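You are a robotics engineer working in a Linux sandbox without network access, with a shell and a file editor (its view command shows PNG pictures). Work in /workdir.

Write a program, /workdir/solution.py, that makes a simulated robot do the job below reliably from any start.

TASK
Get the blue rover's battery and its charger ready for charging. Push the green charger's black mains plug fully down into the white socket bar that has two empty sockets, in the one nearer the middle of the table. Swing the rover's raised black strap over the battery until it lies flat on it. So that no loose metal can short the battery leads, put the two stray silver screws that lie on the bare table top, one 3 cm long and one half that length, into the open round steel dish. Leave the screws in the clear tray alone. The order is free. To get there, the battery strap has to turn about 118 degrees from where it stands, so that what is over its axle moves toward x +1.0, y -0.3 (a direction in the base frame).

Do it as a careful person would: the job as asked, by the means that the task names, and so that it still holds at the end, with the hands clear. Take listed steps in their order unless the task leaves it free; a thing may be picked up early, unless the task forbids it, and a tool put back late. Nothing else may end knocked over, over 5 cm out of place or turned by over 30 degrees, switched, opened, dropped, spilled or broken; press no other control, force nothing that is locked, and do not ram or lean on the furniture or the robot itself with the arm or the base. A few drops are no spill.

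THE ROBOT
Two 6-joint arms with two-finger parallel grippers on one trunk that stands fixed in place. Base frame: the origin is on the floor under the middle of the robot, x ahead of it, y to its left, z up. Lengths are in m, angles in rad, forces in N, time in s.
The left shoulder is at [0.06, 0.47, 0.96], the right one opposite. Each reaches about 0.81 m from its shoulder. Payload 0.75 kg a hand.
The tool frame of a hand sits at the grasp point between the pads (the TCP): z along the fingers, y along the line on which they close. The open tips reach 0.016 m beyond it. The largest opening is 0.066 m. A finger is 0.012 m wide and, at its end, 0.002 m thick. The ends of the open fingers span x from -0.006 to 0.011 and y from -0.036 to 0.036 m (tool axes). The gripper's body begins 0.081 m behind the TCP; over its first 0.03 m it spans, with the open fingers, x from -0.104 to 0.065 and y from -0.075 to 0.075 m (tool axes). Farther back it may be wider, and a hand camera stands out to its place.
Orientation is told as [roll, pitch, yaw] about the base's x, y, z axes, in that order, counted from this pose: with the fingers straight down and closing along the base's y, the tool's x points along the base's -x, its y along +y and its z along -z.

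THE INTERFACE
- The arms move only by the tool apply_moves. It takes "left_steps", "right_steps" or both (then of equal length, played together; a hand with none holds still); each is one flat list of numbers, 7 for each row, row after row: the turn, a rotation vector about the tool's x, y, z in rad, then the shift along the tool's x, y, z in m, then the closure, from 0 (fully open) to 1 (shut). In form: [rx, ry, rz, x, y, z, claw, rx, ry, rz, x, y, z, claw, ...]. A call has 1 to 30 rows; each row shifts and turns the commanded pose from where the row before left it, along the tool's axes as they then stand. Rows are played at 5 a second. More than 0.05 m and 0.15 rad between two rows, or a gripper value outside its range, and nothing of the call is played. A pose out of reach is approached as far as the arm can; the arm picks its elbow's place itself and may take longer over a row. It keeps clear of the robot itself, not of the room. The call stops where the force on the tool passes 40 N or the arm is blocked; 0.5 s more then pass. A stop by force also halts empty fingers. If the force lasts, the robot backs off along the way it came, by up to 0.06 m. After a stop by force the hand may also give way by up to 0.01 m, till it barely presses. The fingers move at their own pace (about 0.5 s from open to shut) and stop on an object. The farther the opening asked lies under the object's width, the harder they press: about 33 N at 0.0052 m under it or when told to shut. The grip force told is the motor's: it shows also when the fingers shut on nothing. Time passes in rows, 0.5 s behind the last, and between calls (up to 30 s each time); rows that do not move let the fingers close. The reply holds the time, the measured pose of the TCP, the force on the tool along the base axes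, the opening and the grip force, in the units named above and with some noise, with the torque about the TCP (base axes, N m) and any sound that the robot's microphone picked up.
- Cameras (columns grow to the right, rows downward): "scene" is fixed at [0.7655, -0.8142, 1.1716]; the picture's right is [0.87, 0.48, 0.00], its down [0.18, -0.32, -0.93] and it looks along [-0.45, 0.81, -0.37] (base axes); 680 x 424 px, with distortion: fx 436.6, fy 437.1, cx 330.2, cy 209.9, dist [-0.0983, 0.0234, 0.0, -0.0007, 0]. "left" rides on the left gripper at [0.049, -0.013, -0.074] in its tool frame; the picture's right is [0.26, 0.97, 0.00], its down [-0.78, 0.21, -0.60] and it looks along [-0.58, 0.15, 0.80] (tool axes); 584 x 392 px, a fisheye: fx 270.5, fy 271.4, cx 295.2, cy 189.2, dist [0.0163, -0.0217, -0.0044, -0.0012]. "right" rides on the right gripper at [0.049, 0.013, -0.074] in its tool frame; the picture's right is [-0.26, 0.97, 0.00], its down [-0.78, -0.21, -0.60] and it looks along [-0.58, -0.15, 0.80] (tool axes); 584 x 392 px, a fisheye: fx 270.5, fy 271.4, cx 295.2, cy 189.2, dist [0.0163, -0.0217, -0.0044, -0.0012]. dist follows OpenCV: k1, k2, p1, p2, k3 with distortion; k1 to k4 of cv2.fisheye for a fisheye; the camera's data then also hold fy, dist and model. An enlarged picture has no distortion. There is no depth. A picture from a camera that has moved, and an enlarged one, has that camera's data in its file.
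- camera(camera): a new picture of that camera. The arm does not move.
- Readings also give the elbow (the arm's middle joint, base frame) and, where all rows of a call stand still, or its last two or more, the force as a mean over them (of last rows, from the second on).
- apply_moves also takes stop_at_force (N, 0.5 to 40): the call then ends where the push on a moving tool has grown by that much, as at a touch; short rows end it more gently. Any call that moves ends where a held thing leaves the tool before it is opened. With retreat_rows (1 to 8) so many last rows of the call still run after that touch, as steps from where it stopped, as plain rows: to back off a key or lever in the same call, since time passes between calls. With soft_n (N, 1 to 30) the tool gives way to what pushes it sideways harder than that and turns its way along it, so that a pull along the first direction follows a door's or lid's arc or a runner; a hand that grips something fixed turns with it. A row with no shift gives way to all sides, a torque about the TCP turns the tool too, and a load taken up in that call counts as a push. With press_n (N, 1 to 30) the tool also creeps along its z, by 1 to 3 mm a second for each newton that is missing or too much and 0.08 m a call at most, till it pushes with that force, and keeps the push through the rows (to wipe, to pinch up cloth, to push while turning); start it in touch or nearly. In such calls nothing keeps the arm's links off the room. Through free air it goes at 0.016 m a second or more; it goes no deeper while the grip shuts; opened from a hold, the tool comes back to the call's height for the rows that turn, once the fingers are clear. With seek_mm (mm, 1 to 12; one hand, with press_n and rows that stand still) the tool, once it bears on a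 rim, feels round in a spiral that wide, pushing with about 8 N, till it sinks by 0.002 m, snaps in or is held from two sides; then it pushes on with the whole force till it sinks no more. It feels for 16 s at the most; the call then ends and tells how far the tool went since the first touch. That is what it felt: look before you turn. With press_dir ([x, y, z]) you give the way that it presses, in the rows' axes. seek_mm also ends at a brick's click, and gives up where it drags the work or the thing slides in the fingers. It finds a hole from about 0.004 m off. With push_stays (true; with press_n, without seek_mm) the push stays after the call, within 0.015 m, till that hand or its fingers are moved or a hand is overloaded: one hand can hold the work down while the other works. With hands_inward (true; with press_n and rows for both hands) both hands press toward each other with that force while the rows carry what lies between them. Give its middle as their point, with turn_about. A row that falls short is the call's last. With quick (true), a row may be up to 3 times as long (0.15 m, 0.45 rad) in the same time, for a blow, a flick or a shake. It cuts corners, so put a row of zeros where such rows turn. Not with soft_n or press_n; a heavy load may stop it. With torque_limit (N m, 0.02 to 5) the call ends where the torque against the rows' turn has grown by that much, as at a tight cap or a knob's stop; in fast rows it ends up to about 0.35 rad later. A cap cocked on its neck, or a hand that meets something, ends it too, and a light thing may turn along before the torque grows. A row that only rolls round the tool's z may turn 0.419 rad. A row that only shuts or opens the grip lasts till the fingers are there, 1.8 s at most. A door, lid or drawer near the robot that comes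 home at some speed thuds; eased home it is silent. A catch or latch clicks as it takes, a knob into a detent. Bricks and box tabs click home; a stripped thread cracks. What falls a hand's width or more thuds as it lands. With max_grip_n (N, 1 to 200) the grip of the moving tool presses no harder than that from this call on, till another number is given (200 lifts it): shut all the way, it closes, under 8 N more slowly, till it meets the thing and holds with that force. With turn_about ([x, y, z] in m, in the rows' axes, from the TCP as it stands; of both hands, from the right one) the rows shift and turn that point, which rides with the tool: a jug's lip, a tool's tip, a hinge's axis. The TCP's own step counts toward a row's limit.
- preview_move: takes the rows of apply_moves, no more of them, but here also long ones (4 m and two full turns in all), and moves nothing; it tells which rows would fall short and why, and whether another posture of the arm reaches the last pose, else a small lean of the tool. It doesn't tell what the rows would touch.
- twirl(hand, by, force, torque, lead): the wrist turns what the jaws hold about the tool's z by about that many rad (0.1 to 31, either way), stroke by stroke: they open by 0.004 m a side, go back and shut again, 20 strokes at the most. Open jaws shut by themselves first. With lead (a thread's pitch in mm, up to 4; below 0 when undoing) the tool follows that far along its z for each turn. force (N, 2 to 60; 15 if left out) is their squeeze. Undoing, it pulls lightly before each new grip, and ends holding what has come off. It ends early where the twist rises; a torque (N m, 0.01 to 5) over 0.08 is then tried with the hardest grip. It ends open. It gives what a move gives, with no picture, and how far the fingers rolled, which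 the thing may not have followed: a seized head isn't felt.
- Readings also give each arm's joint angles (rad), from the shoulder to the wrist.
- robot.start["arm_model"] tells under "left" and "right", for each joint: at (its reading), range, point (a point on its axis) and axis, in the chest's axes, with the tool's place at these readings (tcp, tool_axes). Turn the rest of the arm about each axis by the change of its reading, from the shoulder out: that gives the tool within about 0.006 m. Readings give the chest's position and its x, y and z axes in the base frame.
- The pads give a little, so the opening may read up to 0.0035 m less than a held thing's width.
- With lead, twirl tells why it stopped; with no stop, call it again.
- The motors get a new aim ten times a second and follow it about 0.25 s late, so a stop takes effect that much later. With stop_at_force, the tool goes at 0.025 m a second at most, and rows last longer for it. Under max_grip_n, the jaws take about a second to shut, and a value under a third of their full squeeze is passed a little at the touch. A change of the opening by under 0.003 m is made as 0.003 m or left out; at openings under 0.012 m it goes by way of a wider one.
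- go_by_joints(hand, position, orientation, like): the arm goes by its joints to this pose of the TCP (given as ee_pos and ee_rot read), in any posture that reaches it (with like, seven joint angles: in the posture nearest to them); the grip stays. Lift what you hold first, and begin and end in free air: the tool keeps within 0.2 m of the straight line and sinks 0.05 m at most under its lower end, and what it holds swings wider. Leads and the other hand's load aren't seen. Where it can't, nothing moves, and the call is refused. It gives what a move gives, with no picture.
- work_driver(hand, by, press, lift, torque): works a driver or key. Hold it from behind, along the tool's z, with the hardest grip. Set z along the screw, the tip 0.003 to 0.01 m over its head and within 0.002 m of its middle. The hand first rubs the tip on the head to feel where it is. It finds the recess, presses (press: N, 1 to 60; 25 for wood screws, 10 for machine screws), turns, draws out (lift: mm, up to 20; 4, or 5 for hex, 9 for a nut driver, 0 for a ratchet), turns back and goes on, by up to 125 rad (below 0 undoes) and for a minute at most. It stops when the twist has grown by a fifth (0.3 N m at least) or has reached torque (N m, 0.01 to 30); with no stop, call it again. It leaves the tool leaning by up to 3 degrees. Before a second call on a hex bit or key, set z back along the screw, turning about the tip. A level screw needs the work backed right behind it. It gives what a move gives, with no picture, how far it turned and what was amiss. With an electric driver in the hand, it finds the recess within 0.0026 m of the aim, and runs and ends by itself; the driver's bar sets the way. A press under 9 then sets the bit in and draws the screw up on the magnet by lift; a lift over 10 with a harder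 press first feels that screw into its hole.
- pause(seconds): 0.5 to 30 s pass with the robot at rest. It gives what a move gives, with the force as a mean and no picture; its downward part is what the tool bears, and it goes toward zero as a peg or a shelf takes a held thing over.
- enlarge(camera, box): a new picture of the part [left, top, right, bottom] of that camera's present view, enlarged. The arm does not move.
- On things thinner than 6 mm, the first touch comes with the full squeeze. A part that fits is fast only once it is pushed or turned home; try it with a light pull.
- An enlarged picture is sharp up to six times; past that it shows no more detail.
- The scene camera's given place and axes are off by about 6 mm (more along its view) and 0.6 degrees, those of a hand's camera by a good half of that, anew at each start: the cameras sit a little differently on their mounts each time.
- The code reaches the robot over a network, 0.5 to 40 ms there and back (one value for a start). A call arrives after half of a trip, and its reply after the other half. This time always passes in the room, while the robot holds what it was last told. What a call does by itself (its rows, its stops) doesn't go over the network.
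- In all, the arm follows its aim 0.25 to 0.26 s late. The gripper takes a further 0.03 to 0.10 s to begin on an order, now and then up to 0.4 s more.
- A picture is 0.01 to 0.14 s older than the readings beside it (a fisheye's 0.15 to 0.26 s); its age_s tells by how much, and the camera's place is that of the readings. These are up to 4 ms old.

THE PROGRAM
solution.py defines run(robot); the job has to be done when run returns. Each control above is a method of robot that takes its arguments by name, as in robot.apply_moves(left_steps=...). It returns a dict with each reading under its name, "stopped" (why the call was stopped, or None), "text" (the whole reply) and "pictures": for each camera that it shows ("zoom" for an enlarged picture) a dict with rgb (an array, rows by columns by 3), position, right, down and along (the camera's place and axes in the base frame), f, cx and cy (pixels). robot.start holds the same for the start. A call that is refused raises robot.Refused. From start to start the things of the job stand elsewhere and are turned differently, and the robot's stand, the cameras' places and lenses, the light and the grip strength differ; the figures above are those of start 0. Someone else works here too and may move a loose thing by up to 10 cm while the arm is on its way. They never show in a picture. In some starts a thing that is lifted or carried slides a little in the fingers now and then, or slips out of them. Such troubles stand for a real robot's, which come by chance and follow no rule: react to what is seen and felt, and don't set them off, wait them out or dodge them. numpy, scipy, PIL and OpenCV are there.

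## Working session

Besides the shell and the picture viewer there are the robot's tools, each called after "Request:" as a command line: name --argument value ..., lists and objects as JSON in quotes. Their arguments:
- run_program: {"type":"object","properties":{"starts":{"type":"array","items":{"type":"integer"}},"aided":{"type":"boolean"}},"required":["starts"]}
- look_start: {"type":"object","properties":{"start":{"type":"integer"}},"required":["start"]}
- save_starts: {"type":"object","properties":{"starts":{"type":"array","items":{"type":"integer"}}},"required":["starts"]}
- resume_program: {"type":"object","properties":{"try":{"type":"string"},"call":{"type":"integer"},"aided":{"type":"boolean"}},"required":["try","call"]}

Start 0 reads:
t: 0.0
left_ee_pos: [0.3419, 0.0918, 1.029]
left_ee_rot: [0.01, 0.009, 0.0]
left_wrist_force: [-0.3, -1.4, -0.2]
left_moment: [-0.03, -0.02, -0.01]
left_grip_width: 0.066
left_gripper_force: 0.0
left_joint angles: [0.93, 0.414, 0.0, 1.098, 0.002, 1.644, 0.93]
left_elbow: [0.165, 0.3299, 1.2108]
right_ee_pos: [0.2999, -0.1889, 1.1251]
right_ee_rot: [-0.009, 0.005, 0.002]
right_wrist_force: [-0.2, -1.1, -0.2]
right_moment: [0.05, -0.02, 0.01]
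right_grip_width: 0.066
right_gripper_force: 0.1
right_joint angles: [0.866, 0.068, 0.0, 1.269, 0.0, 1.815, 0.862]
right_elbow: [0.1121, -0.4091, 1.2552]
chest position: [0.0001, -0.0001, 0.96]
chest axes: [[1.0, 0.0004, 0.0], [-0.0004, 1.0, 0.0], [0.0, 0.0, 1.0]]
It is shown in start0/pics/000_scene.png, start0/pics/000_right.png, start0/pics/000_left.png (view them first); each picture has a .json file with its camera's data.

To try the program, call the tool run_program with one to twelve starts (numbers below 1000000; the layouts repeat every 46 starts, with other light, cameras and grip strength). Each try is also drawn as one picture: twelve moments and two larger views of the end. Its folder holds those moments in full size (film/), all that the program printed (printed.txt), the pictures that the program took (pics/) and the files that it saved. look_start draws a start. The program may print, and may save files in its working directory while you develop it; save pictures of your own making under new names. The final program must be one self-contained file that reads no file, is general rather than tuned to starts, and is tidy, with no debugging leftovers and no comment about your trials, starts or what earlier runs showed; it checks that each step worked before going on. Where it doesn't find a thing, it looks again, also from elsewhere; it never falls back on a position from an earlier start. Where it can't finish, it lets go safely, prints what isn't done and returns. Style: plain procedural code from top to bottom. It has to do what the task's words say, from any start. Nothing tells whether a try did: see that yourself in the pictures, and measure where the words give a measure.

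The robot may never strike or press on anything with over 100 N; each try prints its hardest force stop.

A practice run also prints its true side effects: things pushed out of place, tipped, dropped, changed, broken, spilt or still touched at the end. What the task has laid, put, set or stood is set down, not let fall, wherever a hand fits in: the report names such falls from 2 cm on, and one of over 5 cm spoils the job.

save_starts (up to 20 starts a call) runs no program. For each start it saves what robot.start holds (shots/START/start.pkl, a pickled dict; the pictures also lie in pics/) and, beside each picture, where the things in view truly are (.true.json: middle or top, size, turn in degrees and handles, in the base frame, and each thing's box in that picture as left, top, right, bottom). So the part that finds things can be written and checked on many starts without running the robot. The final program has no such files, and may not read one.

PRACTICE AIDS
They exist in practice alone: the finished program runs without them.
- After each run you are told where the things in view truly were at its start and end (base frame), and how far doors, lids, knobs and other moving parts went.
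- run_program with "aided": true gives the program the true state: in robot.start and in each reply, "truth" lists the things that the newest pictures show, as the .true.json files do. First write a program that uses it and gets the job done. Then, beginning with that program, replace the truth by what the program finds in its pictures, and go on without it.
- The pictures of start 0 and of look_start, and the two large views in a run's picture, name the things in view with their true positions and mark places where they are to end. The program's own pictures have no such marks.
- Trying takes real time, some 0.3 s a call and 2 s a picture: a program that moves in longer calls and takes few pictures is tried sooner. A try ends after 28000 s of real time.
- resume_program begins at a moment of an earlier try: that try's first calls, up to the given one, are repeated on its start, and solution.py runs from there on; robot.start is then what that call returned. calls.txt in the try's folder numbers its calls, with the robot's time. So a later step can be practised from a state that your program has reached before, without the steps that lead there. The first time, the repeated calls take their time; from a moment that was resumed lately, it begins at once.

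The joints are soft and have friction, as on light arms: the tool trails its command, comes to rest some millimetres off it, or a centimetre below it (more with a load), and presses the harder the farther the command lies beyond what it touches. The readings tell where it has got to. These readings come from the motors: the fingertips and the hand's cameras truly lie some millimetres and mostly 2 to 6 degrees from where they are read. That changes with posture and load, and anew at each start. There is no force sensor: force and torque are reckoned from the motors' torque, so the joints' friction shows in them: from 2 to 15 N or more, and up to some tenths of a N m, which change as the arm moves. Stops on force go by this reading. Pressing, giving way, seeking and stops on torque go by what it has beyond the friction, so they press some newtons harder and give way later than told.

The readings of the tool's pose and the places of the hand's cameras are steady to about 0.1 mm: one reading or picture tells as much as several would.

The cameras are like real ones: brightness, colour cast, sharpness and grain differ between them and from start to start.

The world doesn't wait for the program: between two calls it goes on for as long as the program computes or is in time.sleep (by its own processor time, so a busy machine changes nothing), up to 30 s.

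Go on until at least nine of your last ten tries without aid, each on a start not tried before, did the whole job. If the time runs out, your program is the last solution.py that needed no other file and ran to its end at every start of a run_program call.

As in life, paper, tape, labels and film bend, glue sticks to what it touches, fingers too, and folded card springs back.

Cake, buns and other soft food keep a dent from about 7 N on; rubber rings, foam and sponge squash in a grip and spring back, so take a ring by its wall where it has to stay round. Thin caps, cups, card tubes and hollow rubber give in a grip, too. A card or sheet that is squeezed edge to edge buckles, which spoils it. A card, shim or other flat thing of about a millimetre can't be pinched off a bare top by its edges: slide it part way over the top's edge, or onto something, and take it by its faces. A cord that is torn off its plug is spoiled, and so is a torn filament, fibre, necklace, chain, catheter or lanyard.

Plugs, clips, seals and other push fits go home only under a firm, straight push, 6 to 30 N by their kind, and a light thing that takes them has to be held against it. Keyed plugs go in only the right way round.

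```bash
cd /workdir; ls -laR . | head -50; cat start0/pics/*.json; nproc; python3 -V; pip list 2>/dev/null | head -80
```

```text
.:
total 16
drwxr-xr-x  4 agent agent 4096 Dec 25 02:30 .
drwxr-xr-x 22 root  root  4096 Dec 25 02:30 ..
drwxr-xr-x  2 agent agent 4096 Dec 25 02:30 pics
drwxr-xr-x  3 agent agent 4096 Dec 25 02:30 start0

./pics:
total 8
drwxr-xr-x 2 agent agent 4096 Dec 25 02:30 .
drwxr-xr-x 4 agent agent 4096 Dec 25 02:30 ..

./start0:
total 12
drwxr-xr-x 3 agent agent 4096 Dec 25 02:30 .
drwxr-xr-x 4 agent agent 4096 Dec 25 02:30 ..
drwxr-xr-x 2 agent agent 4096 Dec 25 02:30 pics

./start0/pics:
total 976
drwxr-xr-x 2 agent agent   4096 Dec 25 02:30 .
drwxr-xr-x 3 agent agent   4096 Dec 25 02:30 ..
-rw-r--r-- 1 agent agent    275 Jan  1  1970 000_left.json
-rw-r--r-- 1 agent agent 311966 Jan  1  1970 000_left.png
-rw-r--r-- 1 agent agent    277 Jan  1  1970 000_right.json
-rw-r--r-- 1 agent agent 291031 Jan  1  1970 000_right.png
-rw-r--r-- 1 agent agent    274 Jan  1  1970 000_scene.json
-rw-r--r-- 1 agent agent 367306 Jan  1  1970 000_scene.png
{"position": [0.2944, 0.0772, 1.1024], "right": [-0.2577, 0.9661, 0.0143], "down": [0.7811, 0.1996, 0.5917], "along": [0.5688, 0.1637, -0.806], "f": 270.5, "cx": 295.2, "cy": 189.2, "fy": 271.4, "dist": [0.0163, -0.0217, -0.0044, -0.0012], "model": "fisheye", "age_s": 0.227}{"position": [0.252, -0.1766, 1.1981], "right": [0.2525, 0.9675, -0.0086], "down": [0.7802, -0.1984, 0.5932], "along": [0.5723, -0.1565, -0.805], "f": 270.5, "cx": 295.2, "cy": 189.2, "fy": 271.4, "dist": [0.0163, -0.0217, -0.0044, -0.0012], "model": "fisheye", "age_s": 0.196}{"position": [0.7655, -0.8142, 1.1716], "right": [0.8746, 0.4848, 0.0], "down": [0.1784, -0.3218, -0.9299], "along": [-0.4508, 0.8133, -0.3679], "f": 436.6, "cx": 330.2,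 "cy": 209.9, "fy": 437.1, "dist": [-0.0983, 0.0234, 0.0, -0.0007, 0], "model": "radial", "age_s": 0.085}2
Python 3.13.15
```

View /workdir/start0/pics/000_scene.png

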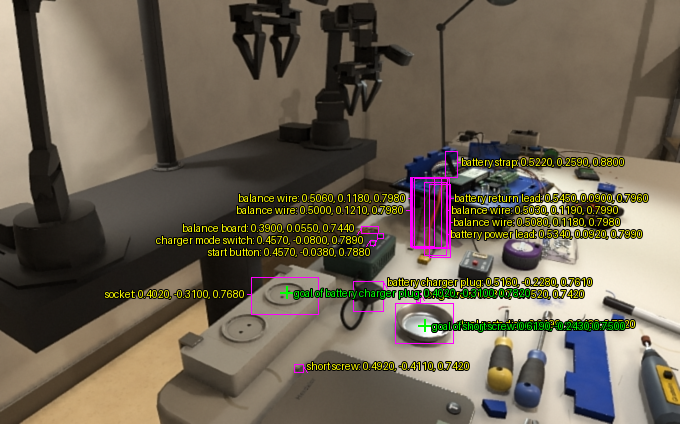

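View /workdir/start0/pics/000_right.png

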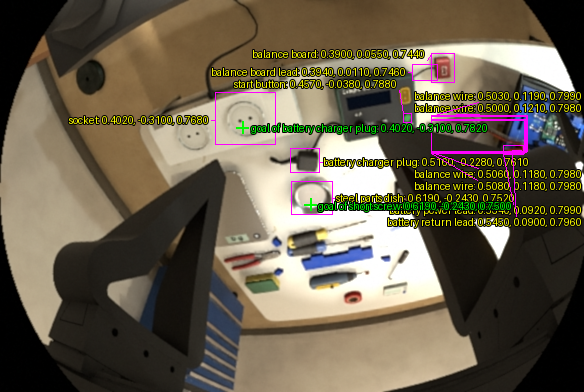

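View /workdir/start0/pics/000_left.png

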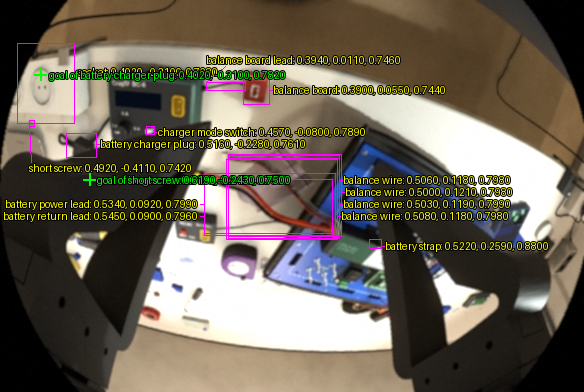

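Request:
save_starts --starts '[0,1,2,3,4,5,6,7,8,9,10,11,12,13,14,15,16,17,18,19]'

```text
shots/0: start.pkl, pics/000_scene.true.json, pics/000_right.true.json, pics/000_left.true.json
shots/1: start.pkl, pics/000_scene.true.json, pics/000_right.true.json, pics/000_left.true.json
shots/2: start.pkl, pics/000_scene.true.json, pics/000_right.true.json, pics/000_left.true.json
shots/3: start.pkl, pics/000_scene.true.json, pics/000_right.true.json, pics/000_left.true.json
shots/4: start.pkl, pics/000_scene.true.json, pics/000_right.true.json, pics/000_left.true.json
shots/5: start.pkl, pics/000_scene.true.json, pics/000_right.true.json, pics/000_left.true.json
shots/6: start.pkl, pics/000_scene.true.json, pics/000_right.true.json, pics/000_left.true.json
shots/7: start.pkl, pics/000_scene.true.json, pics/000_right.true.json, pics/000_left.true.json
shots/8: start.pkl, pics/000_scene.true.json, pics/000_right.true.json, pics/000_left.true.json
shots/9: start.pkl, pics/000_scene.true.json, pics/000_right.true.json, pics/000_left.true.json
shots/10: start.pkl, pics/000_scene.true.json, pics/000_right.true.json, pics/000_left.true.json
shots/11: start.pkl, pics/000_scene.true.json, pics/000_right.true.json, pics/000_left.true.json
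shots/12: start.pkl, pics/000_scene.true.json, pics/000_right.true.json, pics/000_left.true.json
shots/13: start.pkl, pics/000_scene.true.json, pics/000_right.true.json, pics/000_left.true.json
shots/14: start.pkl, pics/000_scene.true.json, pics/000_right.true.json, pics/000_left.true.json
shots/15: start.pkl, pics/000_scene.true.json, pics/000_right.true.json, pics/000_left.true.json
shots/16: start.pkl, pics/000_scene.true.json, pics/000_right.true.json, pics/000_left.true.json
shots/17: start.pkl, pics/000_scene.true.json, pics/000_right.true.json, pics/000_left.true.json
shots/18: start.pkl, pics/000_scene.true.json, pics/000_right.true.json, pics/000_left.true.json
shots/19: start.pkl, pics/000_scene.true.json, pics/000_right.true.json, pics/000_left.true.json
```

```bash
cd /workdir; ls shots/0 shots/0/pics; cat shots/0/pics/000_scene.true.json; echo; python3 -c "
import pickle
d=pickle.load(open('shots/0/start.pkl','rb'))
for k,v in d.items():
    if k=='pictures':
        for c,p in v.items(): print(c,{a:(b if a!='rgb' else b.shape) for a,b in p.items()})
    else: print(k,v)
"; python3 -c "
import numpy, scipy, cv2, PIL; print(numpy.__version__, scipy.__version__, cv2.__version__, PIL.__version__)"; python3 -c "import torch"; python3 -c "import sklearn"; python3 -c "import matplotlib"; free -g; which gcc g++ cc
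```

```text
shots/0:
pics
start.pkl

shots/0/pics:
000_left.json
000_left.png
000_left.true.json
000_right.json
000_right.png
000_right.true.json
000_scene.json
000_scene.png
000_scene.true.json
{"time_s": 0.0, "things": [{"name": "battery charger plug", "centre": [0.516, -0.228, 0.761], "size": [0.036, 0.04, 0.043], "yaw": -20.0, "tilt": 2, "foot_top_z": [0.739, 0.784], "box": [353, 281, 383, 311]}, {"name": "socket", "centre": [0.402, -0.31, 0.768], "size": [0.084, 0.084, 0.022], "yaw": 90.0, "tilt": 0, "foot_top_z": [0.757, 0.779], "box": [251, 277, 318, 314]}, {"name": "battery strap", "centre": [0.522, 0.259, 0.88], "handles": [[0.517, 0.26, 0.903]], "moves": "turns", "axis": [-0.25, -0.97, 0.0], "pivot": [0.537, 0.255, 0.853], "now": 120.0, "shut_open": [-3.0, 170.0], "box": [445, 151, 457, 177]}, {"name": "long screw", "centre": [0.581, -0.152, 0.742], "size": [0.03, 0.006, 0.006], "yaw": -73.0, "tilt": 3, "foot_top_z": [0.739, 0.746], "box": [416, 290, 420, 302]}, {"name": "steel parts dish", "centre": [0.619, -0.243, 0.752], "size": [0.09, 0.088, 0.023], "yaw": 154.0, "tilt": 0, "foot_top_z": [0.74, 0.763], "box": [395, 303, 453, 343]}, {"name": "short screw", "centre": [0.492, -0.411, 0.742], "size": [0.014, 0.006, 0.006], "yaw": 83.0, "tilt": 6, "foot_top_z": [0.739, 0.746], "box": [294, 364, 303, 372]}, {"name": "balance wire", "centre": [0.5, 0.121, 0.798], "corners": [[0.501, 0.027, 0.743], [0.501, 0.027, 0.743], [0.529, 0.196, 0.853], [0.503, 0.186, 0.859]], "top_z": 0.859, "box": [410, 177, 434, 246]}, {"name": "balance wire", "centre": [0.503, 0.119, 0.799], "corners": [[0.504, 0.027, 0.743], [0.504, 0.027, 0.743], [0.531, 0.196, 0.853], [0.506, 0.183, 0.86]], "top_z": 0.86, "box": [411, 177, 447, 247]}, {"name": "balance wire", "centre": [0.506, 0.118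, 0.798], "corners": [[0.508, 0.027, 0.743], [0.508, 0.027, 0.743], [0.532, 0.195, 0.853], [0.508, 0.182, 0.859]], "top_z": 0.86, "box": [412, 177, 441, 247]}, {"name": "balance wire", "centre": [0.508, 0.118, 0.798], "corners": [[0.511, 0.027, 0.743], [0.511, 0.027, 0.743], [0.534, 0.195, 0.853], [0.51, 0.181, 0.859]], "top_z": 0.86, "box": [414, 178, 449, 248]}, {"name": "balance board", "centre": [0.39, 0.055, 0.744], "size": [0.03, 0.04, 0.008], "yaw": 90.0, "tilt": 0, "foot_top_z": [0.74, 0.748], "box": [361, 226, 378, 233]}, {"name": "start button", "centre": [0.457, -0.038, 0.788], "handles": [[0.457, -0.038, 0.79]], "moves": "slides", "axis": [0.0, 0.0, -1.0], "now": -0.0, "shut_open": [0.0, 0.002], "box": [377, 233, 383, 238]}, {"name": "balance board lead", "centre": [0.394, 0.011, 0.746], "corners": [[0.39, 0.04, 0.744], [0.4, -0.017, 0.752], [0.4, -0.017, 0.752], [0.39, 0.04, 0.744]], "top_z": 0.752}, {"name": "battery power lead", "centre": [0.534, 0.092, 0.799], "corners": [[0.528, 0.194, 0.847], [0.544, -0.008, 0.746], [0.544, -0.008, 0.746], [0.528, 0.194, 0.847]], "top_z": 0.848, "box": [424, 182, 446, 255]}, {"name": "battery return lead", "centre": [0.545, 0.09, 0.796], "corners": [[0.536, 0.19, 0.844], [0.555, -0.008, 0.746], [0.555, -0.008, 0.746], [0.536, 0.19, 0.844]], "top_z": 0.844, "box": [429, 184, 450, 257]}, {"name": "charger mode switch", "centre": [0.457, -0.08, 0.789], "handles": [[0.457, -0.08, 0.79]], "moves": "slides", "axis": [0.0, 1.0, 0.0], "now": 0.0, "shut_open": [0.0, 0.01], "box": [370, 240, 375, 245]}]}
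stopped None
text t: 0.0
left_ee_pos: [0.3419, 0.0918, 1.029]
left_ee_rot: [0.01, 0.009, 0.0]
left_wrist_force: [-0.3, -1.4, -0.2]
left_moment: [-0.03, -0.02, -0.01]
left_grip_width: 0.066
left_gripper_force: 0.0
left_joint angles: [0.93, 0.414, 0.0, 1.098, 0.002, 1.644, 0.93]
left_elbow: [0.165, 0.3299, 1.2108]
right_ee_pos: [0.2999, -0.1889, 1.1251]
right_ee_rot: [-0.009, 0.005, 0.002]
right_wrist_force: [-0.2, -1.1, -0.2]
right_moment: [0.05, -0.02, 0.01]
right_grip_width: 0.066
right_gripper_force: 0.1
right_joint angles: [0.866, 0.068, 0.0, 1.269, 0.0, 1.815, 0.862]
right_elbow: [0.1121, -0.4091, 1.2552]
chest position: [0.0001, -0.0001, 0.96]
chest axes: [[1.0, 0.0004, 0.0], [-0.0004, 1.0, 0.0], [0.0, 0.0, 1.0]]
t 0.0
left_ee_pos [0.3419, 0.0918, 1.029]
left_ee_rot [0.01, 0.009, 0.0]
left_wrist_force [-0.3, -1.4, -0.2]
left_moment [-0.03, -0.02, -0.01]
left_grip_width 0.066
left_gripper_force 0.0
left_joint angles [0.93, 0.414, 0.0, 1.098, 0.002, 1.644, 0.93]
left_elbow [0.165, 0.3299, 1.2108]
right_ee_pos [0.2999, -0.1889, 1.1251]
right_ee_rot [-0.009, 0.005, 0.002]
right_wrist_force [-0.2, -1.1, -0.2]
right_moment [0.05, -0.02, 0.01]
right_grip_width 0.066
right_gripper_force 0.1
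right_joint angles [0.866, 0.068, 0.0, 1.269, 0.0, 1.815, 0.862]
right_elbow [0.1121, -0.4091, 1.2552]
chest position [0.0001, -0.0001, 0.96]
chest axes [[1.0, 0.0004, 0.0], [-0.0004, 1.0, 0.0], [0.0, 0.0, 1.0]]
scene {'position': array([ 0.7655, -0.8142,  1.1716]), 'right': array([0.8746, 0.4848, 0.    ]), 'down': array([ 0.1784, -0.3218, -0.9299]), 'along': array([-0.4508,  0.8133, -0.3679]), 'f': 436.6, 'cx': 330.2, 'cy': 209.9, 'fy': 437.1, 'dist': array([-0.0983,  0.0234,  0.    , -0.0007,  0.    ]), 'model': 'radial', 'age_s': 0.085, 'rgb': (424, 680, 3)}
right {'position': array([ 0.252 , -0.1766,  1.1981]), 'right': array([ 0.2525,  0.9675, -0.0086]), 'down': array([ 0.7802, -0.1984,  0.5932]), 'along': array([ 0.5723, -0.1565, -0.805 ]), 'f': 270.5, 'cx': 295.2, 'cy': 189.2, 'fy': 271.4, 'dist': array([ 0.0163, -0.0217, -0.0044, -0.0012]), 'model': 'fisheye', 'age_s': 0.196, 'rgb': (392, 584, 3)}
left {'position': array([0.2944, 0.0772, 1.1024]), 'right': array([-0.2577,  0.9661,  0.0143]), 'down': array([0.7811, 0.1996, 0.5917]), 'along': array([ 0.5688,  0.1637, -0.806 ]), 'f': 270.5, 'cx': 295.2, 'cy': 189.2, 'fy': 271.4, 'dist': array([ 0.0163, -0.0217, -0.0044, -0.0012]), 'model': 'fisheye', 'age_s': 0.227, 'rgb': (392, 584, 3)}
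arm_model {'left': {'at': [0.93009, 0.41452, 0.0, 1.09729, 0.00122, 1.64393, 0.92974], 'range': [[-3.05433, 3.05433], [-1.81514, 1.22173], [0.0, 0.0], [0.03491, 3.10669], [-3.05433, 3.05433], [-1.8326, 2.19911], [-3.05433, 3.05433]], 'point': [[0.06, 0.47, -0.048], [0.06, 0.47, 0.0], [0.06, 0.47, 0.0], [0.1648, 0.3295, 0.2506], [0.2842, 0.1694, 0.2624], [0.3438, 0.0894, 0.2683], [0.3429, 0.0905, 0.1636]], 'axis': [[0.0, 0.0, -1.0], [0.8016, 0.5978, 0.0], [0.0, 0.0, 0.0], [0.8016, 0.5978, 0.0], [-0.5968, 0.8002, -0.059], [0.8017, 0.5978, -0.0011], [0.0094, -0.0107, 0.9999]], 'slides': [False, False, False, False, False, False, False], 'tcp': [0.342, 0.0915, 0.0686], 'tool_axes': [[-1.0, -0.0005, 0.0086], [-0.0004, 0.9999, 0.0107], [-0.0086, 0.0107, -0.9999]]}, 'right': {'at': [0.86481, 0.06772, 0.0, 1.26903, -0.00052, 1.81532, 0.86202], 'range': [[-3.05433, 3.05433], [-1.81514, 1.22173], [0.0, 0.0], [0.03491, 3.10669], [-3.05433, 3.05433], [-1.8326, 2.19911], [-3.05433, 3.05433]], 'point': [[0.06, -0.47, -0.0481], [0.06, -0.47, 0.0], [0.06, -0.47, 0.0], [0.1117, -0.4093, 0.2953], [0.2379, -0.2613, 0.3417], [0.301, -0.1872, 0.3649], [0.3004, -0.1881, 0.2601]], 'axis': [[0.0, 0.0, 1.0], [-0.761, 0.6487, 0.0], [0.0, 0.0, 0.0], [-0.761, 0.6487, 0.0], [0.631, 0.7403, 0.2319], [-0.7609, 0.6488, -0.0005], [-0.0064, -0.0082, -0.9999]], 'slides': [False, False, False, False, False, False, False], 'tcp': [0.2998, -0.1889, 0.1651], 'tool_axes': [[-1.0, -0.0018, 0.0056], [-0.0019, 1.0, -0.0082], [-0.0056, -0.0082, -1.0]]}}
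2.3.5 1.16.1 4.12.0 12.3.0
               total        used        free      shared  buff/cache   available
Mem:               3           0           3           0           0           3
Swap:              0           0           0Traceback (most recent call last):
  File "<string>", line 1, in <module>
    import torch
ModuleNotFoundError: No module named 'torch'
Traceback (most recent call last):
  File "<string>", line 1, in <module>
    import sklearn
ModuleNotFoundError: No module named 'sklearn'
Traceback (most recent call last):
  File "<string>", line 1, in <module>
    import matplotlib
ModuleNotFoundError: No module named 'matplotlib'
which: no gcc in (/usr/local/sbin:/usr/local/bin:/usr/sbin:/usr/bin:/sbin:/bin)
which: no g++ in (/usr/local/sbin:/usr/local/bin:/usr/sbin:/usr/bin:/sbin:/bin)
which: no cc in (/usr/local/sbin:/usr/local/bin:/usr/sbin:/usr/bin:/sbin:/bin)
```

Request:
save_starts --starts '[20,21,22,23,24,25,26,27,28,29]'

```text
shots/20: start.pkl, pics/000_scene.true.json, pics/000_right.true.json, pics/000_left.true.json
shots/21: start.pkl, pics/000_scene.true.json, pics/000_right.true.json, pics/000_left.true.json
shots/22: start.pkl, pics/000_scene.true.json, pics/000_right.true.json, pics/000_left.true.json
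shots/23: start.pkl, pics/000_scene.true.json, pics/000_right.true.json, pics/000_left.true.json
shots/24: start.pkl, pics/000_scene.true.json, pics/000_right.true.json, pics/000_left.true.json
shots/25: start.pkl, pics/000_scene.true.json, pics/000_right.true.json, pics/000_left.true.json
shots/26: start.pkl, pics/000_scene.true.json, pics/000_right.true.json, pics/000_left.true.json
shots/27: start.pkl, pics/000_scene.true.json, pics/000_right.true.json, pics/000_left.true.json
shots/28: start.pkl, pics/000_scene.true.json, pics/000_right.true.json, pics/000_left.true.json
shots/29: start.pkl, pics/000_scene.true.json, pics/000_right.true.json, pics/000_left.true.json
```

View /workdir/shots/0/pics/000_scene.png

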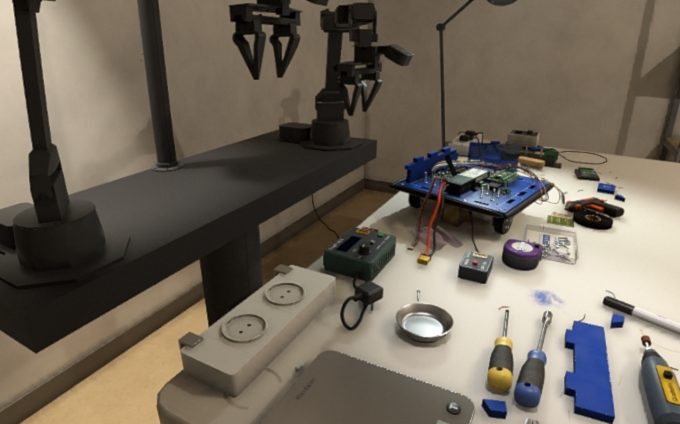

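```bash
cd /workdir; mkdir -p dev; cat > dev/summ.py <<'E'
import json,glob,pickle
for s in range(30):
    th={}
    for c in ['scene','left','right']:
        for t in json.load(open(f'shots/{s}/pics/000_{c}.true.json'))['things']:
            th.setdefault(t['name'],t)
    d=pickle.load(open(f'shots/{s}/start.pkl','rb'))
    o=f'{s:2d} '
    for n in ['battery charger plug','socket','long screw','short screw','steel parts dish']:
        t=th.get(n)
        o+= f"{n.split()[-1][:4] if 'screw' not in n else n[:4]} "+(f"{t['centre']} y{t['yaw']:.0f} t{t['tilt']} | " if t else 'None | ')
    t=th.get('battery strap')
    print(o)
    if t: print('     strap',t['pivot'],t['axis'],t['now'],t['handles'], 'start', th.get('start button',{}).get('centre'), 'L',d['left_ee_pos'],'R',d['right_ee_pos'], d['chest position'], d['scene']['position'] if 'scene' in d else d['pictures']['scene']['position'])
E
python3 dev/summ.py
python3 - <<'E'
from PIL import Image
for k in range(0,30,6):
    im=Image.new('RGB',(680*2,424*3))
    for i in range(6):
        im.paste(Image.open(f'/workdir/shots/{k+i}/pics/000_scene.png'),(680*(i%2),424*(i//2)))
    im.save(f'/workdir/dev/m{k}.png')
E
```

```text
 0 plug [0.516, -0.228, 0.761] y-20 t2 | sock [0.402, -0.31, 0.768] y90 t0 | long [0.581, -0.152, 0.742] y-73 t3 | shor [0.492, -0.411, 0.742] y83 t6 | dish [0.619, -0.243, 0.752] y154 t0 | 
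     strap [0.537, 0.255, 0.853] [-0.25, -0.97, 0.0] 120.0 [[0.517, 0.26, 0.903]] start [0.457, -0.038, 0.788] L [0.3419, 0.0918, 1.029] R [0.2999, -0.1889, 1.1251] [0.0001, -0.0001, 0.96] [ 0.7655 -0.8142  1.1716]
 1 plug [0.551, -0.242, 0.761] y-173 t2 | sock [0.402, -0.31, 0.768] y90 t0 | long [0.609, -0.078, 0.742] y-84 t3 | shor [0.552, -0.317, 0.742] y160 t6 | dish [0.649, -0.225, 0.752] y78 t0 | 
     strap [0.537, 0.255, 0.853] [-0.26, -0.97, 0.0] 120.0 [[0.518, 0.26, 0.903]] start [0.457, -0.038, 0.788] L [0.3365, 0.1116, 1.0078] R [0.3895, -0.2507, 1.0516] [0.0001, -0.0002, 0.9598] [ 0.6102 -0.8521  1.0744]
 2 plug [0.48, -0.255, 0.761] y48 t1 | sock [0.352, -0.26, 0.768] y90 t0 | long [0.528, -0.125, 0.742] y-172 t3 | shor [0.532, -0.286, 0.742] y72 t6 | dish [0.59, -0.2, 0.752] y90 t0 | 
     strap [0.487, 0.305, 0.853] [-0.25, -0.97, 0.0] 120.0 [[0.467, 0.31, 0.903]] start [0.407, 0.012, 0.788] L [0.2761, 0.0878, 1.0696] R [0.3768, -0.181, 1.0084] [0.0001, 0.0001, 0.9601] [ 1.124  -0.3629  1.0914]
 3 plug [0.48, -0.364, 0.761] y118 t0 | sock [0.352, -0.36, 0.768] y90 t0 | long [0.54, -0.081, 0.742] y144 t3 | shor [0.548, -0.382, 0.742] y-9 t6 | dish [0.577, -0.263, 0.752] y-128 t0 | 
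     strap [0.487, 0.205, 0.853] [-0.26, -0.97, 0.0] 120.0 [[0.468, 0.21, 0.903]] start [0.407, -0.088, 0.788] L [0.3509, 0.049, 1.0072] R [0.3358, -0.25, 1.1112] [-0.0, -0.0, 0.96] [ 0.6497 -0.8664  1.1075]
 4 plug [0.48, -0.298, 0.761] y52 t2 | sock [0.352, -0.36, 0.768] y90 t0 | long None | shor None | dish [0.577, -0.314, 0.752] y-9 t0 | 
     strap [0.487, 0.205, 0.853] [-0.25, -0.97, 0.0] 120.0 [[0.467, 0.21, 0.903]] start None L [0.3444, 0.0823, 1.007] R [0.3494, -0.2309, 1.0414] [0.0001, 0.0, 0.9598] [ 0.9924 -0.4997  1.402 ]
 5 plug [0.5, -0.277, 0.761] y-136 t4 | sock [0.352, -0.31, 0.768] y90 t0 | long [0.63, -0.076, 0.742] y10 t3 | shor [0.592, -0.352, 0.742] y-1 t6 | dish [0.588, -0.169, 0.752] y-144 t0 | 
     strap [0.487, 0.255, 0.853] [-0.26, -0.97, 0.0] 120.0 [[0.468, 0.26, 0.903]] start [0.407, -0.038, 0.788] L [0.3433, 0.0862, 1.0077] R [0.3505, -0.2288, 1.0811] [0.0, 0.0, 0.96] [ 0.9966 -0.5832  1.2491]
 6 plug [0.506, -0.276, 0.761] y-4 t1 | sock [0.352, -0.36, 0.768] y90 t0 | long [0.535, -0.19, 0.742] y-19 t3 | shor [0.637, -0.37, 0.742] y110 t6 | dish [0.59, -0.3, 0.752] y90 t0 | 
     strap [0.487, 0.205, 0.853] [-0.26, -0.97, 0.0] 120.0 [[0.468, 0.21, 0.903]] start None L [0.345, 0.0795, 1.0075] R [0.3574, -0.2171, 1.0538] [0.0001, 0.0, 0.9601] [ 1.0844 -0.5434  1.2317]
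 7 plug [0.459, -0.246, 0.761] y-2 t2 | sock [0.352, -0.31, 0.768] y90 t0 | long [0.521, -0.081, 0.742] y-150 t3 | shor None | dish [0.58, -0.255, 0.752] y174 t0 | 
     strap [0.487, 0.255, 0.853] [-0.26, -0.97, 0.0] 120.0 [[0.468, 0.26, 0.903]] start [0.407, -0.038, 0.788] L [0.329, 0.1306, 1.0082] R [0.2637, -0.1216, 1.0876] [-0.0001, 0.0001, 0.96] [ 0.9895 -0.5884  1.1602]
 8 plug [0.45, -0.195, 0.761] y15 t3 | sock [0.352, -0.21, 0.768] y90 t0 | long [0.559, 0.009, 0.742] y-132 t3 | shor [0.42, -0.283, 0.742] y63 t6 | dish [0.567, -0.087, 0.752] y127 t0 | 
     strap [0.487, 0.355, 0.853] [-0.26, -0.97, 0.0] 120.0 [[0.468, 0.36, 0.903]] start [0.407, 0.062, 0.788] L [0.3017, 0.1862, 1.1295] R [0.332, -0.1231, 1.0079] [0.0, -0.0002, 0.9601] [ 0.6708 -0.7083  1.2117]
 9 plug [0.464, -0.23, 0.761] y104 t1 | sock [0.352, -0.31, 0.768] y90 t0 | long None | shor [0.491, -0.284, 0.742] y-129 t6 | dish [0.577, -0.235, 0.752] y-173 t0 | 
     strap [0.487, 0.255, 0.853] [-0.25, -0.97, 0.0] 120.0 [[0.467, 0.26, 0.903]] start [0.407, -0.038, 0.788] L [0.3329, 0.1213, 1.0082] R [0.3035, -0.1836, 1.1288] [0.0, 0.0001, 0.9599] [ 0.2401 -0.8466  1.1216]
10 plug [0.492, -0.203, 0.761] y-101 t1 | sock [0.352, -0.31, 0.768] y90 t0 | long [0.625, -0.167, 0.742] y100 t3 | shor None | dish [0.59, -0.25, 0.752] y90 t0 | 
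     strap [0.487, 0.255, 0.853] [-0.26, -0.97, 0.0] 120.0 [[0.468, 0.26, 0.903]] start [0.407, -0.038, 0.788] L [0.3438, 0.0869, 1.042] R [0.3112, -0.1682, 1.0656] [-0.0001, -0.0001, 0.9601] [ 1.1821 -0.2893  1.0942]
11 plug [0.474, -0.25, 0.761] y-39 t2 | sock [0.352, -0.31, 0.768] y90 t0 | long [0.574, -0.101, 0.742] y-176 t3 | shor None | dish [0.559, -0.23, 0.752] y92 t0 | 
     strap [0.487, 0.255, 0.853] [-0.25, -0.97, 0.0] 120.0 [[0.467, 0.26, 0.903]] start [0.407, -0.038, 0.788] L [0.3388, 0.1021, 1.0453] R [0.3036, -0.183, 1.091] [-0.0001, -0.0, 0.9599] [ 1.1361 -0.1335  1.251 ]
12 plug [0.526, -0.213, 0.761] y85 t1 | sock [0.402, -0.31, 0.768] y90 t0 | long [0.672, -0.165, 0.742] y-48 t3 | shor [0.612, -0.317, 0.742] y169 t6 | dish [0.627, -0.238, 0.752] y5 t0 | 
     strap [0.537, 0.255, 0.853] [-0.26, -0.97, 0.0] 120.0 [[0.518, 0.26, 0.903]] start [0.457, -0.038, 0.788] L [0.3407, 0.0961, 1.0071] R [0.2916, -0.2013, 1.1075] [-0.0001, -0.0002, 0.9601] [ 0.2852 -0.8     1.2713]
13 plug [0.568, -0.123, 0.761] y-100 t2 | sock [0.352, -0.26, 0.768] y90 t0 | long [0.573, -0.038, 0.742] y-101 t3 | shor None | dish [0.579, -0.231, 0.752] y-20 t0 | 
     strap [0.487, 0.305, 0.853] [-0.26, -0.97, 0.0] 120.0 [[0.468, 0.31, 0.903]] start [0.407, 0.012, 0.788] L [0.3316, 0.1248, 1.0081] R [0.3702, -0.1952, 1.0375] [0.0, -0.0001, 0.96] [ 1.085  -0.4815  1.1038]
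14 plug [0.54, -0.121, 0.761] y-128 t1 | sock [0.352, -0.26, 0.768] y90 t0 | long None | shor [0.441, -0.358, 0.742] y44 t6 | dish [0.581, -0.23, 0.752] y-149 t0 | 
     strap [0.487, 0.305, 0.853] [-0.26, -0.97, 0.0] 120.0 [[0.468, 0.31, 0.903]] start [0.407, 0.012, 0.788] L [0.335, 0.1148, 1.033] R [0.315, -0.162, 1.0568] [0.0002, 0.0, 0.96] [ 0.8507 -0.5448  1.4415]
15 plug [0.524, -0.214, 0.761] y-167 t1 | sock [0.402, -0.31, 0.768] y90 t0 | long [0.65, -0.133, 0.742] y-49 t3 | shor [0.67, -0.335, 0.742] y-15 t6 | dish [0.622, -0.249, 0.752] y-156 t0 | 
     strap [0.537, 0.255, 0.853] [-0.26, -0.97, 0.0] 120.0 [[0.518, 0.26, 0.903]] start None L [0.3355, 0.1143, 1.0515] R [0.3238, -0.1427, 1.0616] [0.0001, 0.0, 0.9601] [ 1.1748 -0.4787  1.1103]
16 plug [0.47, -0.312, 0.761] y-164 t3 | sock [0.352, -0.31, 0.768] y90 t0 | long [0.559, -0.152, 0.742] y-103 t3 | shor [0.519, -0.275, 0.742] y-41 t6 | dish [0.59, -0.25, 0.752] y90 t0 | 
     strap [0.487, 0.255, 0.853] [-0.25, -0.97, 0.0] 120.0 [[0.467, 0.26, 0.903]] start [0.407, -0.038, 0.788] L [0.3356, 0.1134, 1.0083] R [0.3722, -0.1901, 1.0077] [-0.0001, 0.0002, 0.96] [ 1.0287 -0.568   1.0686]
17 plug [0.538, -0.242, 0.761] y-25 t2 | sock [0.402, -0.31, 0.768] y90 t0 | long [0.629, -0.092, 0.742] y77 t3 | shor None | dish [0.62, -0.291, 0.752] y-91 t0 | 
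     strap [0.537, 0.255, 0.853] [-0.26, -0.97, 0.0] 120.0 [[0.518, 0.26, 0.903]] start [0.457, -0.038, 0.788] L [0.3395, 0.1025, 1.038] R [0.3483, -0.232, 1.0426] [0.0003, -0.0001, 0.9601] [ 1.0952 -0.5316  1.1808]
18 plug [0.518, -0.148, 0.761] y54 t0 | sock [0.352, -0.31, 0.768] y90 t0 | long [0.57, -0.094, 0.742] y123 t3 | shor [0.42, -0.377, 0.742] y101 t6 | dish [0.593, -0.275, 0.752] y104 t0 | 
     strap [0.487, 0.255, 0.853] [-0.26, -0.97, 0.0] 120.0 [[0.468, 0.26, 0.903]] start [0.407, -0.038, 0.788] L [0.3333, 0.1195, 1.0083] R [0.3906, -0.2703, 1.0542] [-0.0001, -0.0001, 0.96] [ 0.7283 -0.8312  1.1071]
19 plug [0.47, -0.26, 0.761] y90 t0 | sock [0.352, -0.31, 0.768] y90 t0 | long None | shor None | dish [0.566, -0.276, 0.752] y-46 t0 | 
     strap [0.487, 0.255, 0.853] [-0.26, -0.97, 0.0] 120.0 [[0.468, 0.26, 0.903]] start [0.407, -0.038, 0.788] L [0.2851, 0.0542, 1.0716] R [0.3076, -0.1759, 1.0945] [-0.0, 0.0001, 0.9599] [0.7854 0.4665 1.5594]
20 plug [0.565, -0.193, 0.761] y84 t6 | sock [0.352, -0.31, 0.768] y90 t0 | long [0.62, -0.167, 0.742] y131 t3 | shor [0.475, -0.328, 0.742] y-137 t6 | dish [0.588, -0.287, 0.752] y160 t0 | 
     strap [0.487, 0.255, 0.853] [-0.25, -0.97, 0.0] 120.0 [[0.467, 0.26, 0.903]] start [0.407, -0.038, 0.788] L [0.3468, 0.0721, 1.0077] R [0.374, -0.1866, 1.0079] [0.0001, -0.0001, 0.9601] [ 0.9168 -0.7086  1.1638]
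21 plug [0.478, -0.374, 0.761] y88 t0 | sock [0.352, -0.36, 0.768] y90 t0 | long [0.56, -0.172, 0.742] y-85 t3 | shor [0.566, -0.376, 0.742] y-90 t6 | dish [0.574, -0.273, 0.752] y24 t0 | 
     strap [0.487, 0.205, 0.853] [-0.26, -0.97, 0.0] 120.0 [[0.468, 0.21, 0.903]] start [0.407, -0.088, 0.788] L [0.3526, 0.0344, 1.0058] R [0.3467, -0.2339, 1.0705] [0.0, -0.0, 0.9599] [ 1.2024 -0.0665  1.2016]
22 plug [0.474, -0.207, 0.761] y-7 t1 | sock [0.352, -0.31, 0.768] y90 t0 | long [0.532, -0.176, 0.742] y0 t3 | shor [0.484, -0.323, 0.742] y-112 t6 | dish [0.582, -0.261, 0.752] y-173 t0 | 
     strap [0.487, 0.255, 0.853] [-0.26, -0.97, 0.0] 120.0 [[0.468, 0.26, 0.903]] start [0.407, -0.038, 0.788] L [0.3367, 0.1094, 1.0078] R [0.3088, -0.1735, 1.0823] [0.0, 0.0, 0.96] [ 0.7512 -0.7766  1.1608]
23 plug [0.491, -0.216, 0.761] y-157 t0 | sock [0.352, -0.31, 0.768] y90 t0 | long [0.565, -0.185, 0.742] y128 t3 | shor None | dish [0.593, -0.271, 0.752] y-17 t0 | 
     strap [0.487, 0.255, 0.853] [-0.26, -0.97, 0.0] 120.0 [[0.468, 0.26, 0.903]] start [0.407, -0.038, 0.788] L [0.2703, 0.1043, 1.0727] R [0.3743, -0.1864, 1.009] [0.0, 0.0, 0.9599] [ 1.0361 -0.5944  1.1205]
24 plug [0.48, -0.238, 0.761] y134 t1 | sock [0.352, -0.31, 0.768] y90 t0 | long [0.63, -0.155, 0.742] y129 t3 | shor [0.412, -0.376, 0.742] y80 t6 | dish [0.572, -0.249, 0.752] y-84 t0 | 
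     strap [0.487, 0.255, 0.853] [-0.26, -0.97, 0.0] 120.0 [[0.468, 0.26, 0.903]] start [0.407, -0.038, 0.788] L [0.3497, 0.056, 1.0068] R [0.3136, -0.1656, 1.0779] [0.0001, 0.0001, 0.9601] [ 0.9089 -0.6314  1.2221]
25 plug [0.592, -0.36, 0.761] y96 t2 | sock [0.402, -0.36, 0.768] y90 t0 | long [0.595, -0.161, 0.742] y-141 t3 | shor [0.55, -0.366, 0.742] y-34 t6 | dish [0.637, -0.26, 0.752] y36 t0 | 
     strap [0.537, 0.205, 0.853] [-0.26, -0.97, 0.0] 120.0 [[0.518, 0.21, 0.903]] start [0.457, -0.088, 0.788] L [0.3514, 0.0456, 1.0066] R [0.3099, -0.1715, 1.0984] [-0.0, 0.0001, 0.9598] [-0.1241 -0.6522  1.2357]
26 plug [0.52, -0.21, 0.761] y90 t0 | sock [0.402, -0.26, 0.768] y90 t0 | long [0.611, -0.112, 0.742] y-94 t3 | shor [0.476, -0.354, 0.742] y74 t6 | dish [0.606, -0.204, 0.752] y12 t0 | 
     strap [0.537, 0.305, 0.853] [-0.25, -0.97, 0.0] 120.0 [[0.517, 0.31, 0.903]] start [0.457, 0.012, 0.788] L [0.2747, 0.0925, 1.0548] R [0.3726, -0.19, 1.0079] [0.0001, 0.0001, 0.9599] [ 1.1837 -0.3391  1.0805]
27 plug [0.469, -0.26, 0.761] y90 t2 | sock [0.352, -0.31, 0.768] y90 t0 | long [0.57, -0.118, 0.742] y-173 t3 | shor [0.48, -0.35, 0.742] y130 t6 | dish [0.559, -0.225, 0.752] y13 t0 | 
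     strap [0.487, 0.255, 0.853] [-0.26, -0.97, 0.0] 120.0 [[0.468, 0.26, 0.903]] start [0.407, -0.038, 0.788] L [0.3438, 0.086, 1.0309] R [0.3556, -0.2198, 1.0574] [-0.0, -0.0, 0.9601] [ 0.9307 -0.3278  1.4932]
28 plug [0.481, -0.145, 0.76] y180 t23 | sock [0.352, -0.31, 0.768] y90 t0 | long [0.582, -0.147, 0.742] y167 t3 | shor [0.522, -0.289, 0.742] y161 t6 | dish [0.58, -0.222, 0.752] y92 t0 | 
     strap [0.487, 0.255, 0.853] [-0.25, -0.97, 0.0] 120.0 [[0.467, 0.26, 0.903]] start None L [0.3387, 0.103, 1.007] R [0.3774, -0.1806, 1.0086] [0.0001, 0.0001, 0.96] [ 1.0498 -0.4998  1.0829]
29 plug [0.477, -0.159, 0.761] y-75 t1 | sock [0.352, -0.26, 0.768] y90 t0 | long [0.541, -0.094, 0.742] y-33 t3 | shor [0.466, -0.275, 0.742] y-129 t6 | dish [0.572, -0.224, 0.752] y-74 t0 | 
     strap [0.487, 0.305, 0.853] [-0.25, -0.97, 0.0] 120.0 [[0.467, 0.31, 0.903]] start [0.407, 0.012, 0.788] L [0.3211, 0.1497, 1.0083] R [0.3731, -0.1881, 1.0082] [0.0001, -0.0, 0.9599] [ 0.3501 -0.792   1.2863]
```

View /workdir/dev/m0.png

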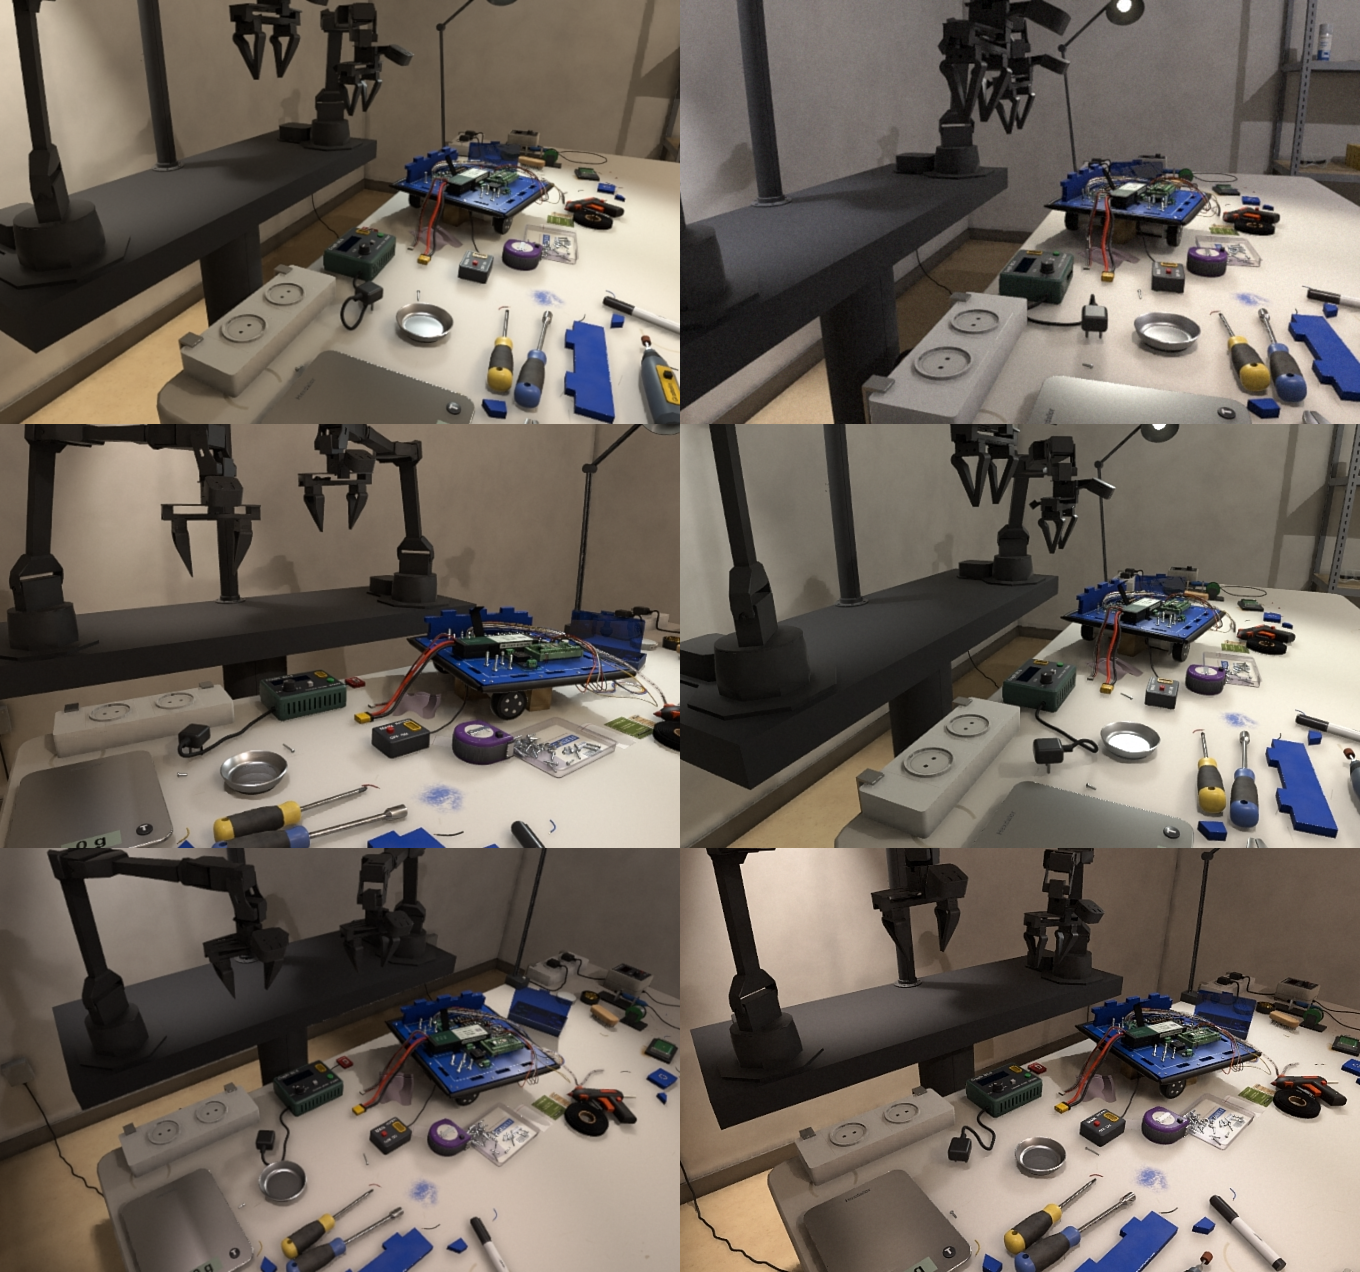

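```bash
cd /workdir; cat > dev/lib0.py <<'E'
import numpy as np, cv2, pickle, time
from scipy.spatial.transform import Rotation as Rot
R0=np.diag([-1.,1,-1])
def rpy(r,p,y): return Rot.from_euler('xyz',[r,p,y]).as_matrix()@R0
def pose(r,h): return np.array(r[h+'_ee_pos']), rpy(*r[h+'_ee_rot'])
def rows_to(p0,Ra,p1,Rb,claw,step=0.04,turn=0.13,hold=0):
    rv=Rot.from_matrix(Ra.T@Rb).as_rotvec()
    n=max(1,int(np.ceil(max(np.linalg.norm(p1-p0)/step,np.linalg.norm(rv)/turn))))
    out=[];R=Ra
    for i in range(n):
        out+=list(rv/n)+list(R.T@(p1-p0)/n)+[claw]
        R=R@Rot.from_rotvec(rv/n).as_matrix()
    out+=([0]*6+[claw])*hold
    return [float(v) for v in out]
def truth(r,name):
    return [t for t in r['truth'] if t['name']==name][0]
E
cat dev/lib0.py > solution.py; cat >> solution.py <<'E'
def run(robot):
    r=robot.start
    print(type(r['truth']), str(r['truth'])[:300])
    for box in ([170,250,340,400],[320,260,470,350],[400,135,530,220],[325,270,395,335],[425,140,485,200]):
        robot.enlarge(camera='scene',box=box)
    def go(h,p,R,claw=0,**k):
        nonlocal r
        p0,Ra=pose(r,h)
        r=robot.apply_moves(**{h+'_steps':rows_to(p0,Ra,np.array(p),R,claw,hold=2)},**k)
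        print('aim',p,'got',r[h+'_ee_pos'],r[h+'_ee_rot'],r[h+'_wrist_force'],r['t'],r['stopped'],list(r['pictures']))
    go('right',[0.5,-0.23,0.95],rpy(0,0,0))
    print(r['text'])
    robot.camera(camera='right')
    go('right',[0.5,-0.23,0.85],rpy(0,0,0))
    robot.camera(camera='right')
    robot.enlarge(camera='right',box=[200,100,400,250])
    for i in range(3):
        r=robot.apply_moves(right_steps=[0]*7*2); print(r['right_ee_pos'],r['right_ee_rot'])
    go('right',[0.4,-0.31,0.85],rpy(0,0,0))
    robot.camera(camera='right')
    robot.enlarge(camera='right',box=[200,100,400,250])
    go('right',[0.4,-0.31,0.85],rpy(0,0,0),claw=1)
    robot.camera(camera='right')
    go('left',[0.5,0.26,1.03],rpy(0,0,0))
    robot.camera(camera='left')
    go('left',[0.5,0.26,0.96],rpy(0,0,0))
    robot.camera(camera='left')
    robot.enlarge(camera='left',box=[200,100,400,250])
    go('left',[0.53,0.26,0.96],rpy(0,0,-1.3))
    robot.camera(camera='left')
    robot.enlarge(camera='left',box=[200,100,400,250])
E
```

```text
(no output)
```

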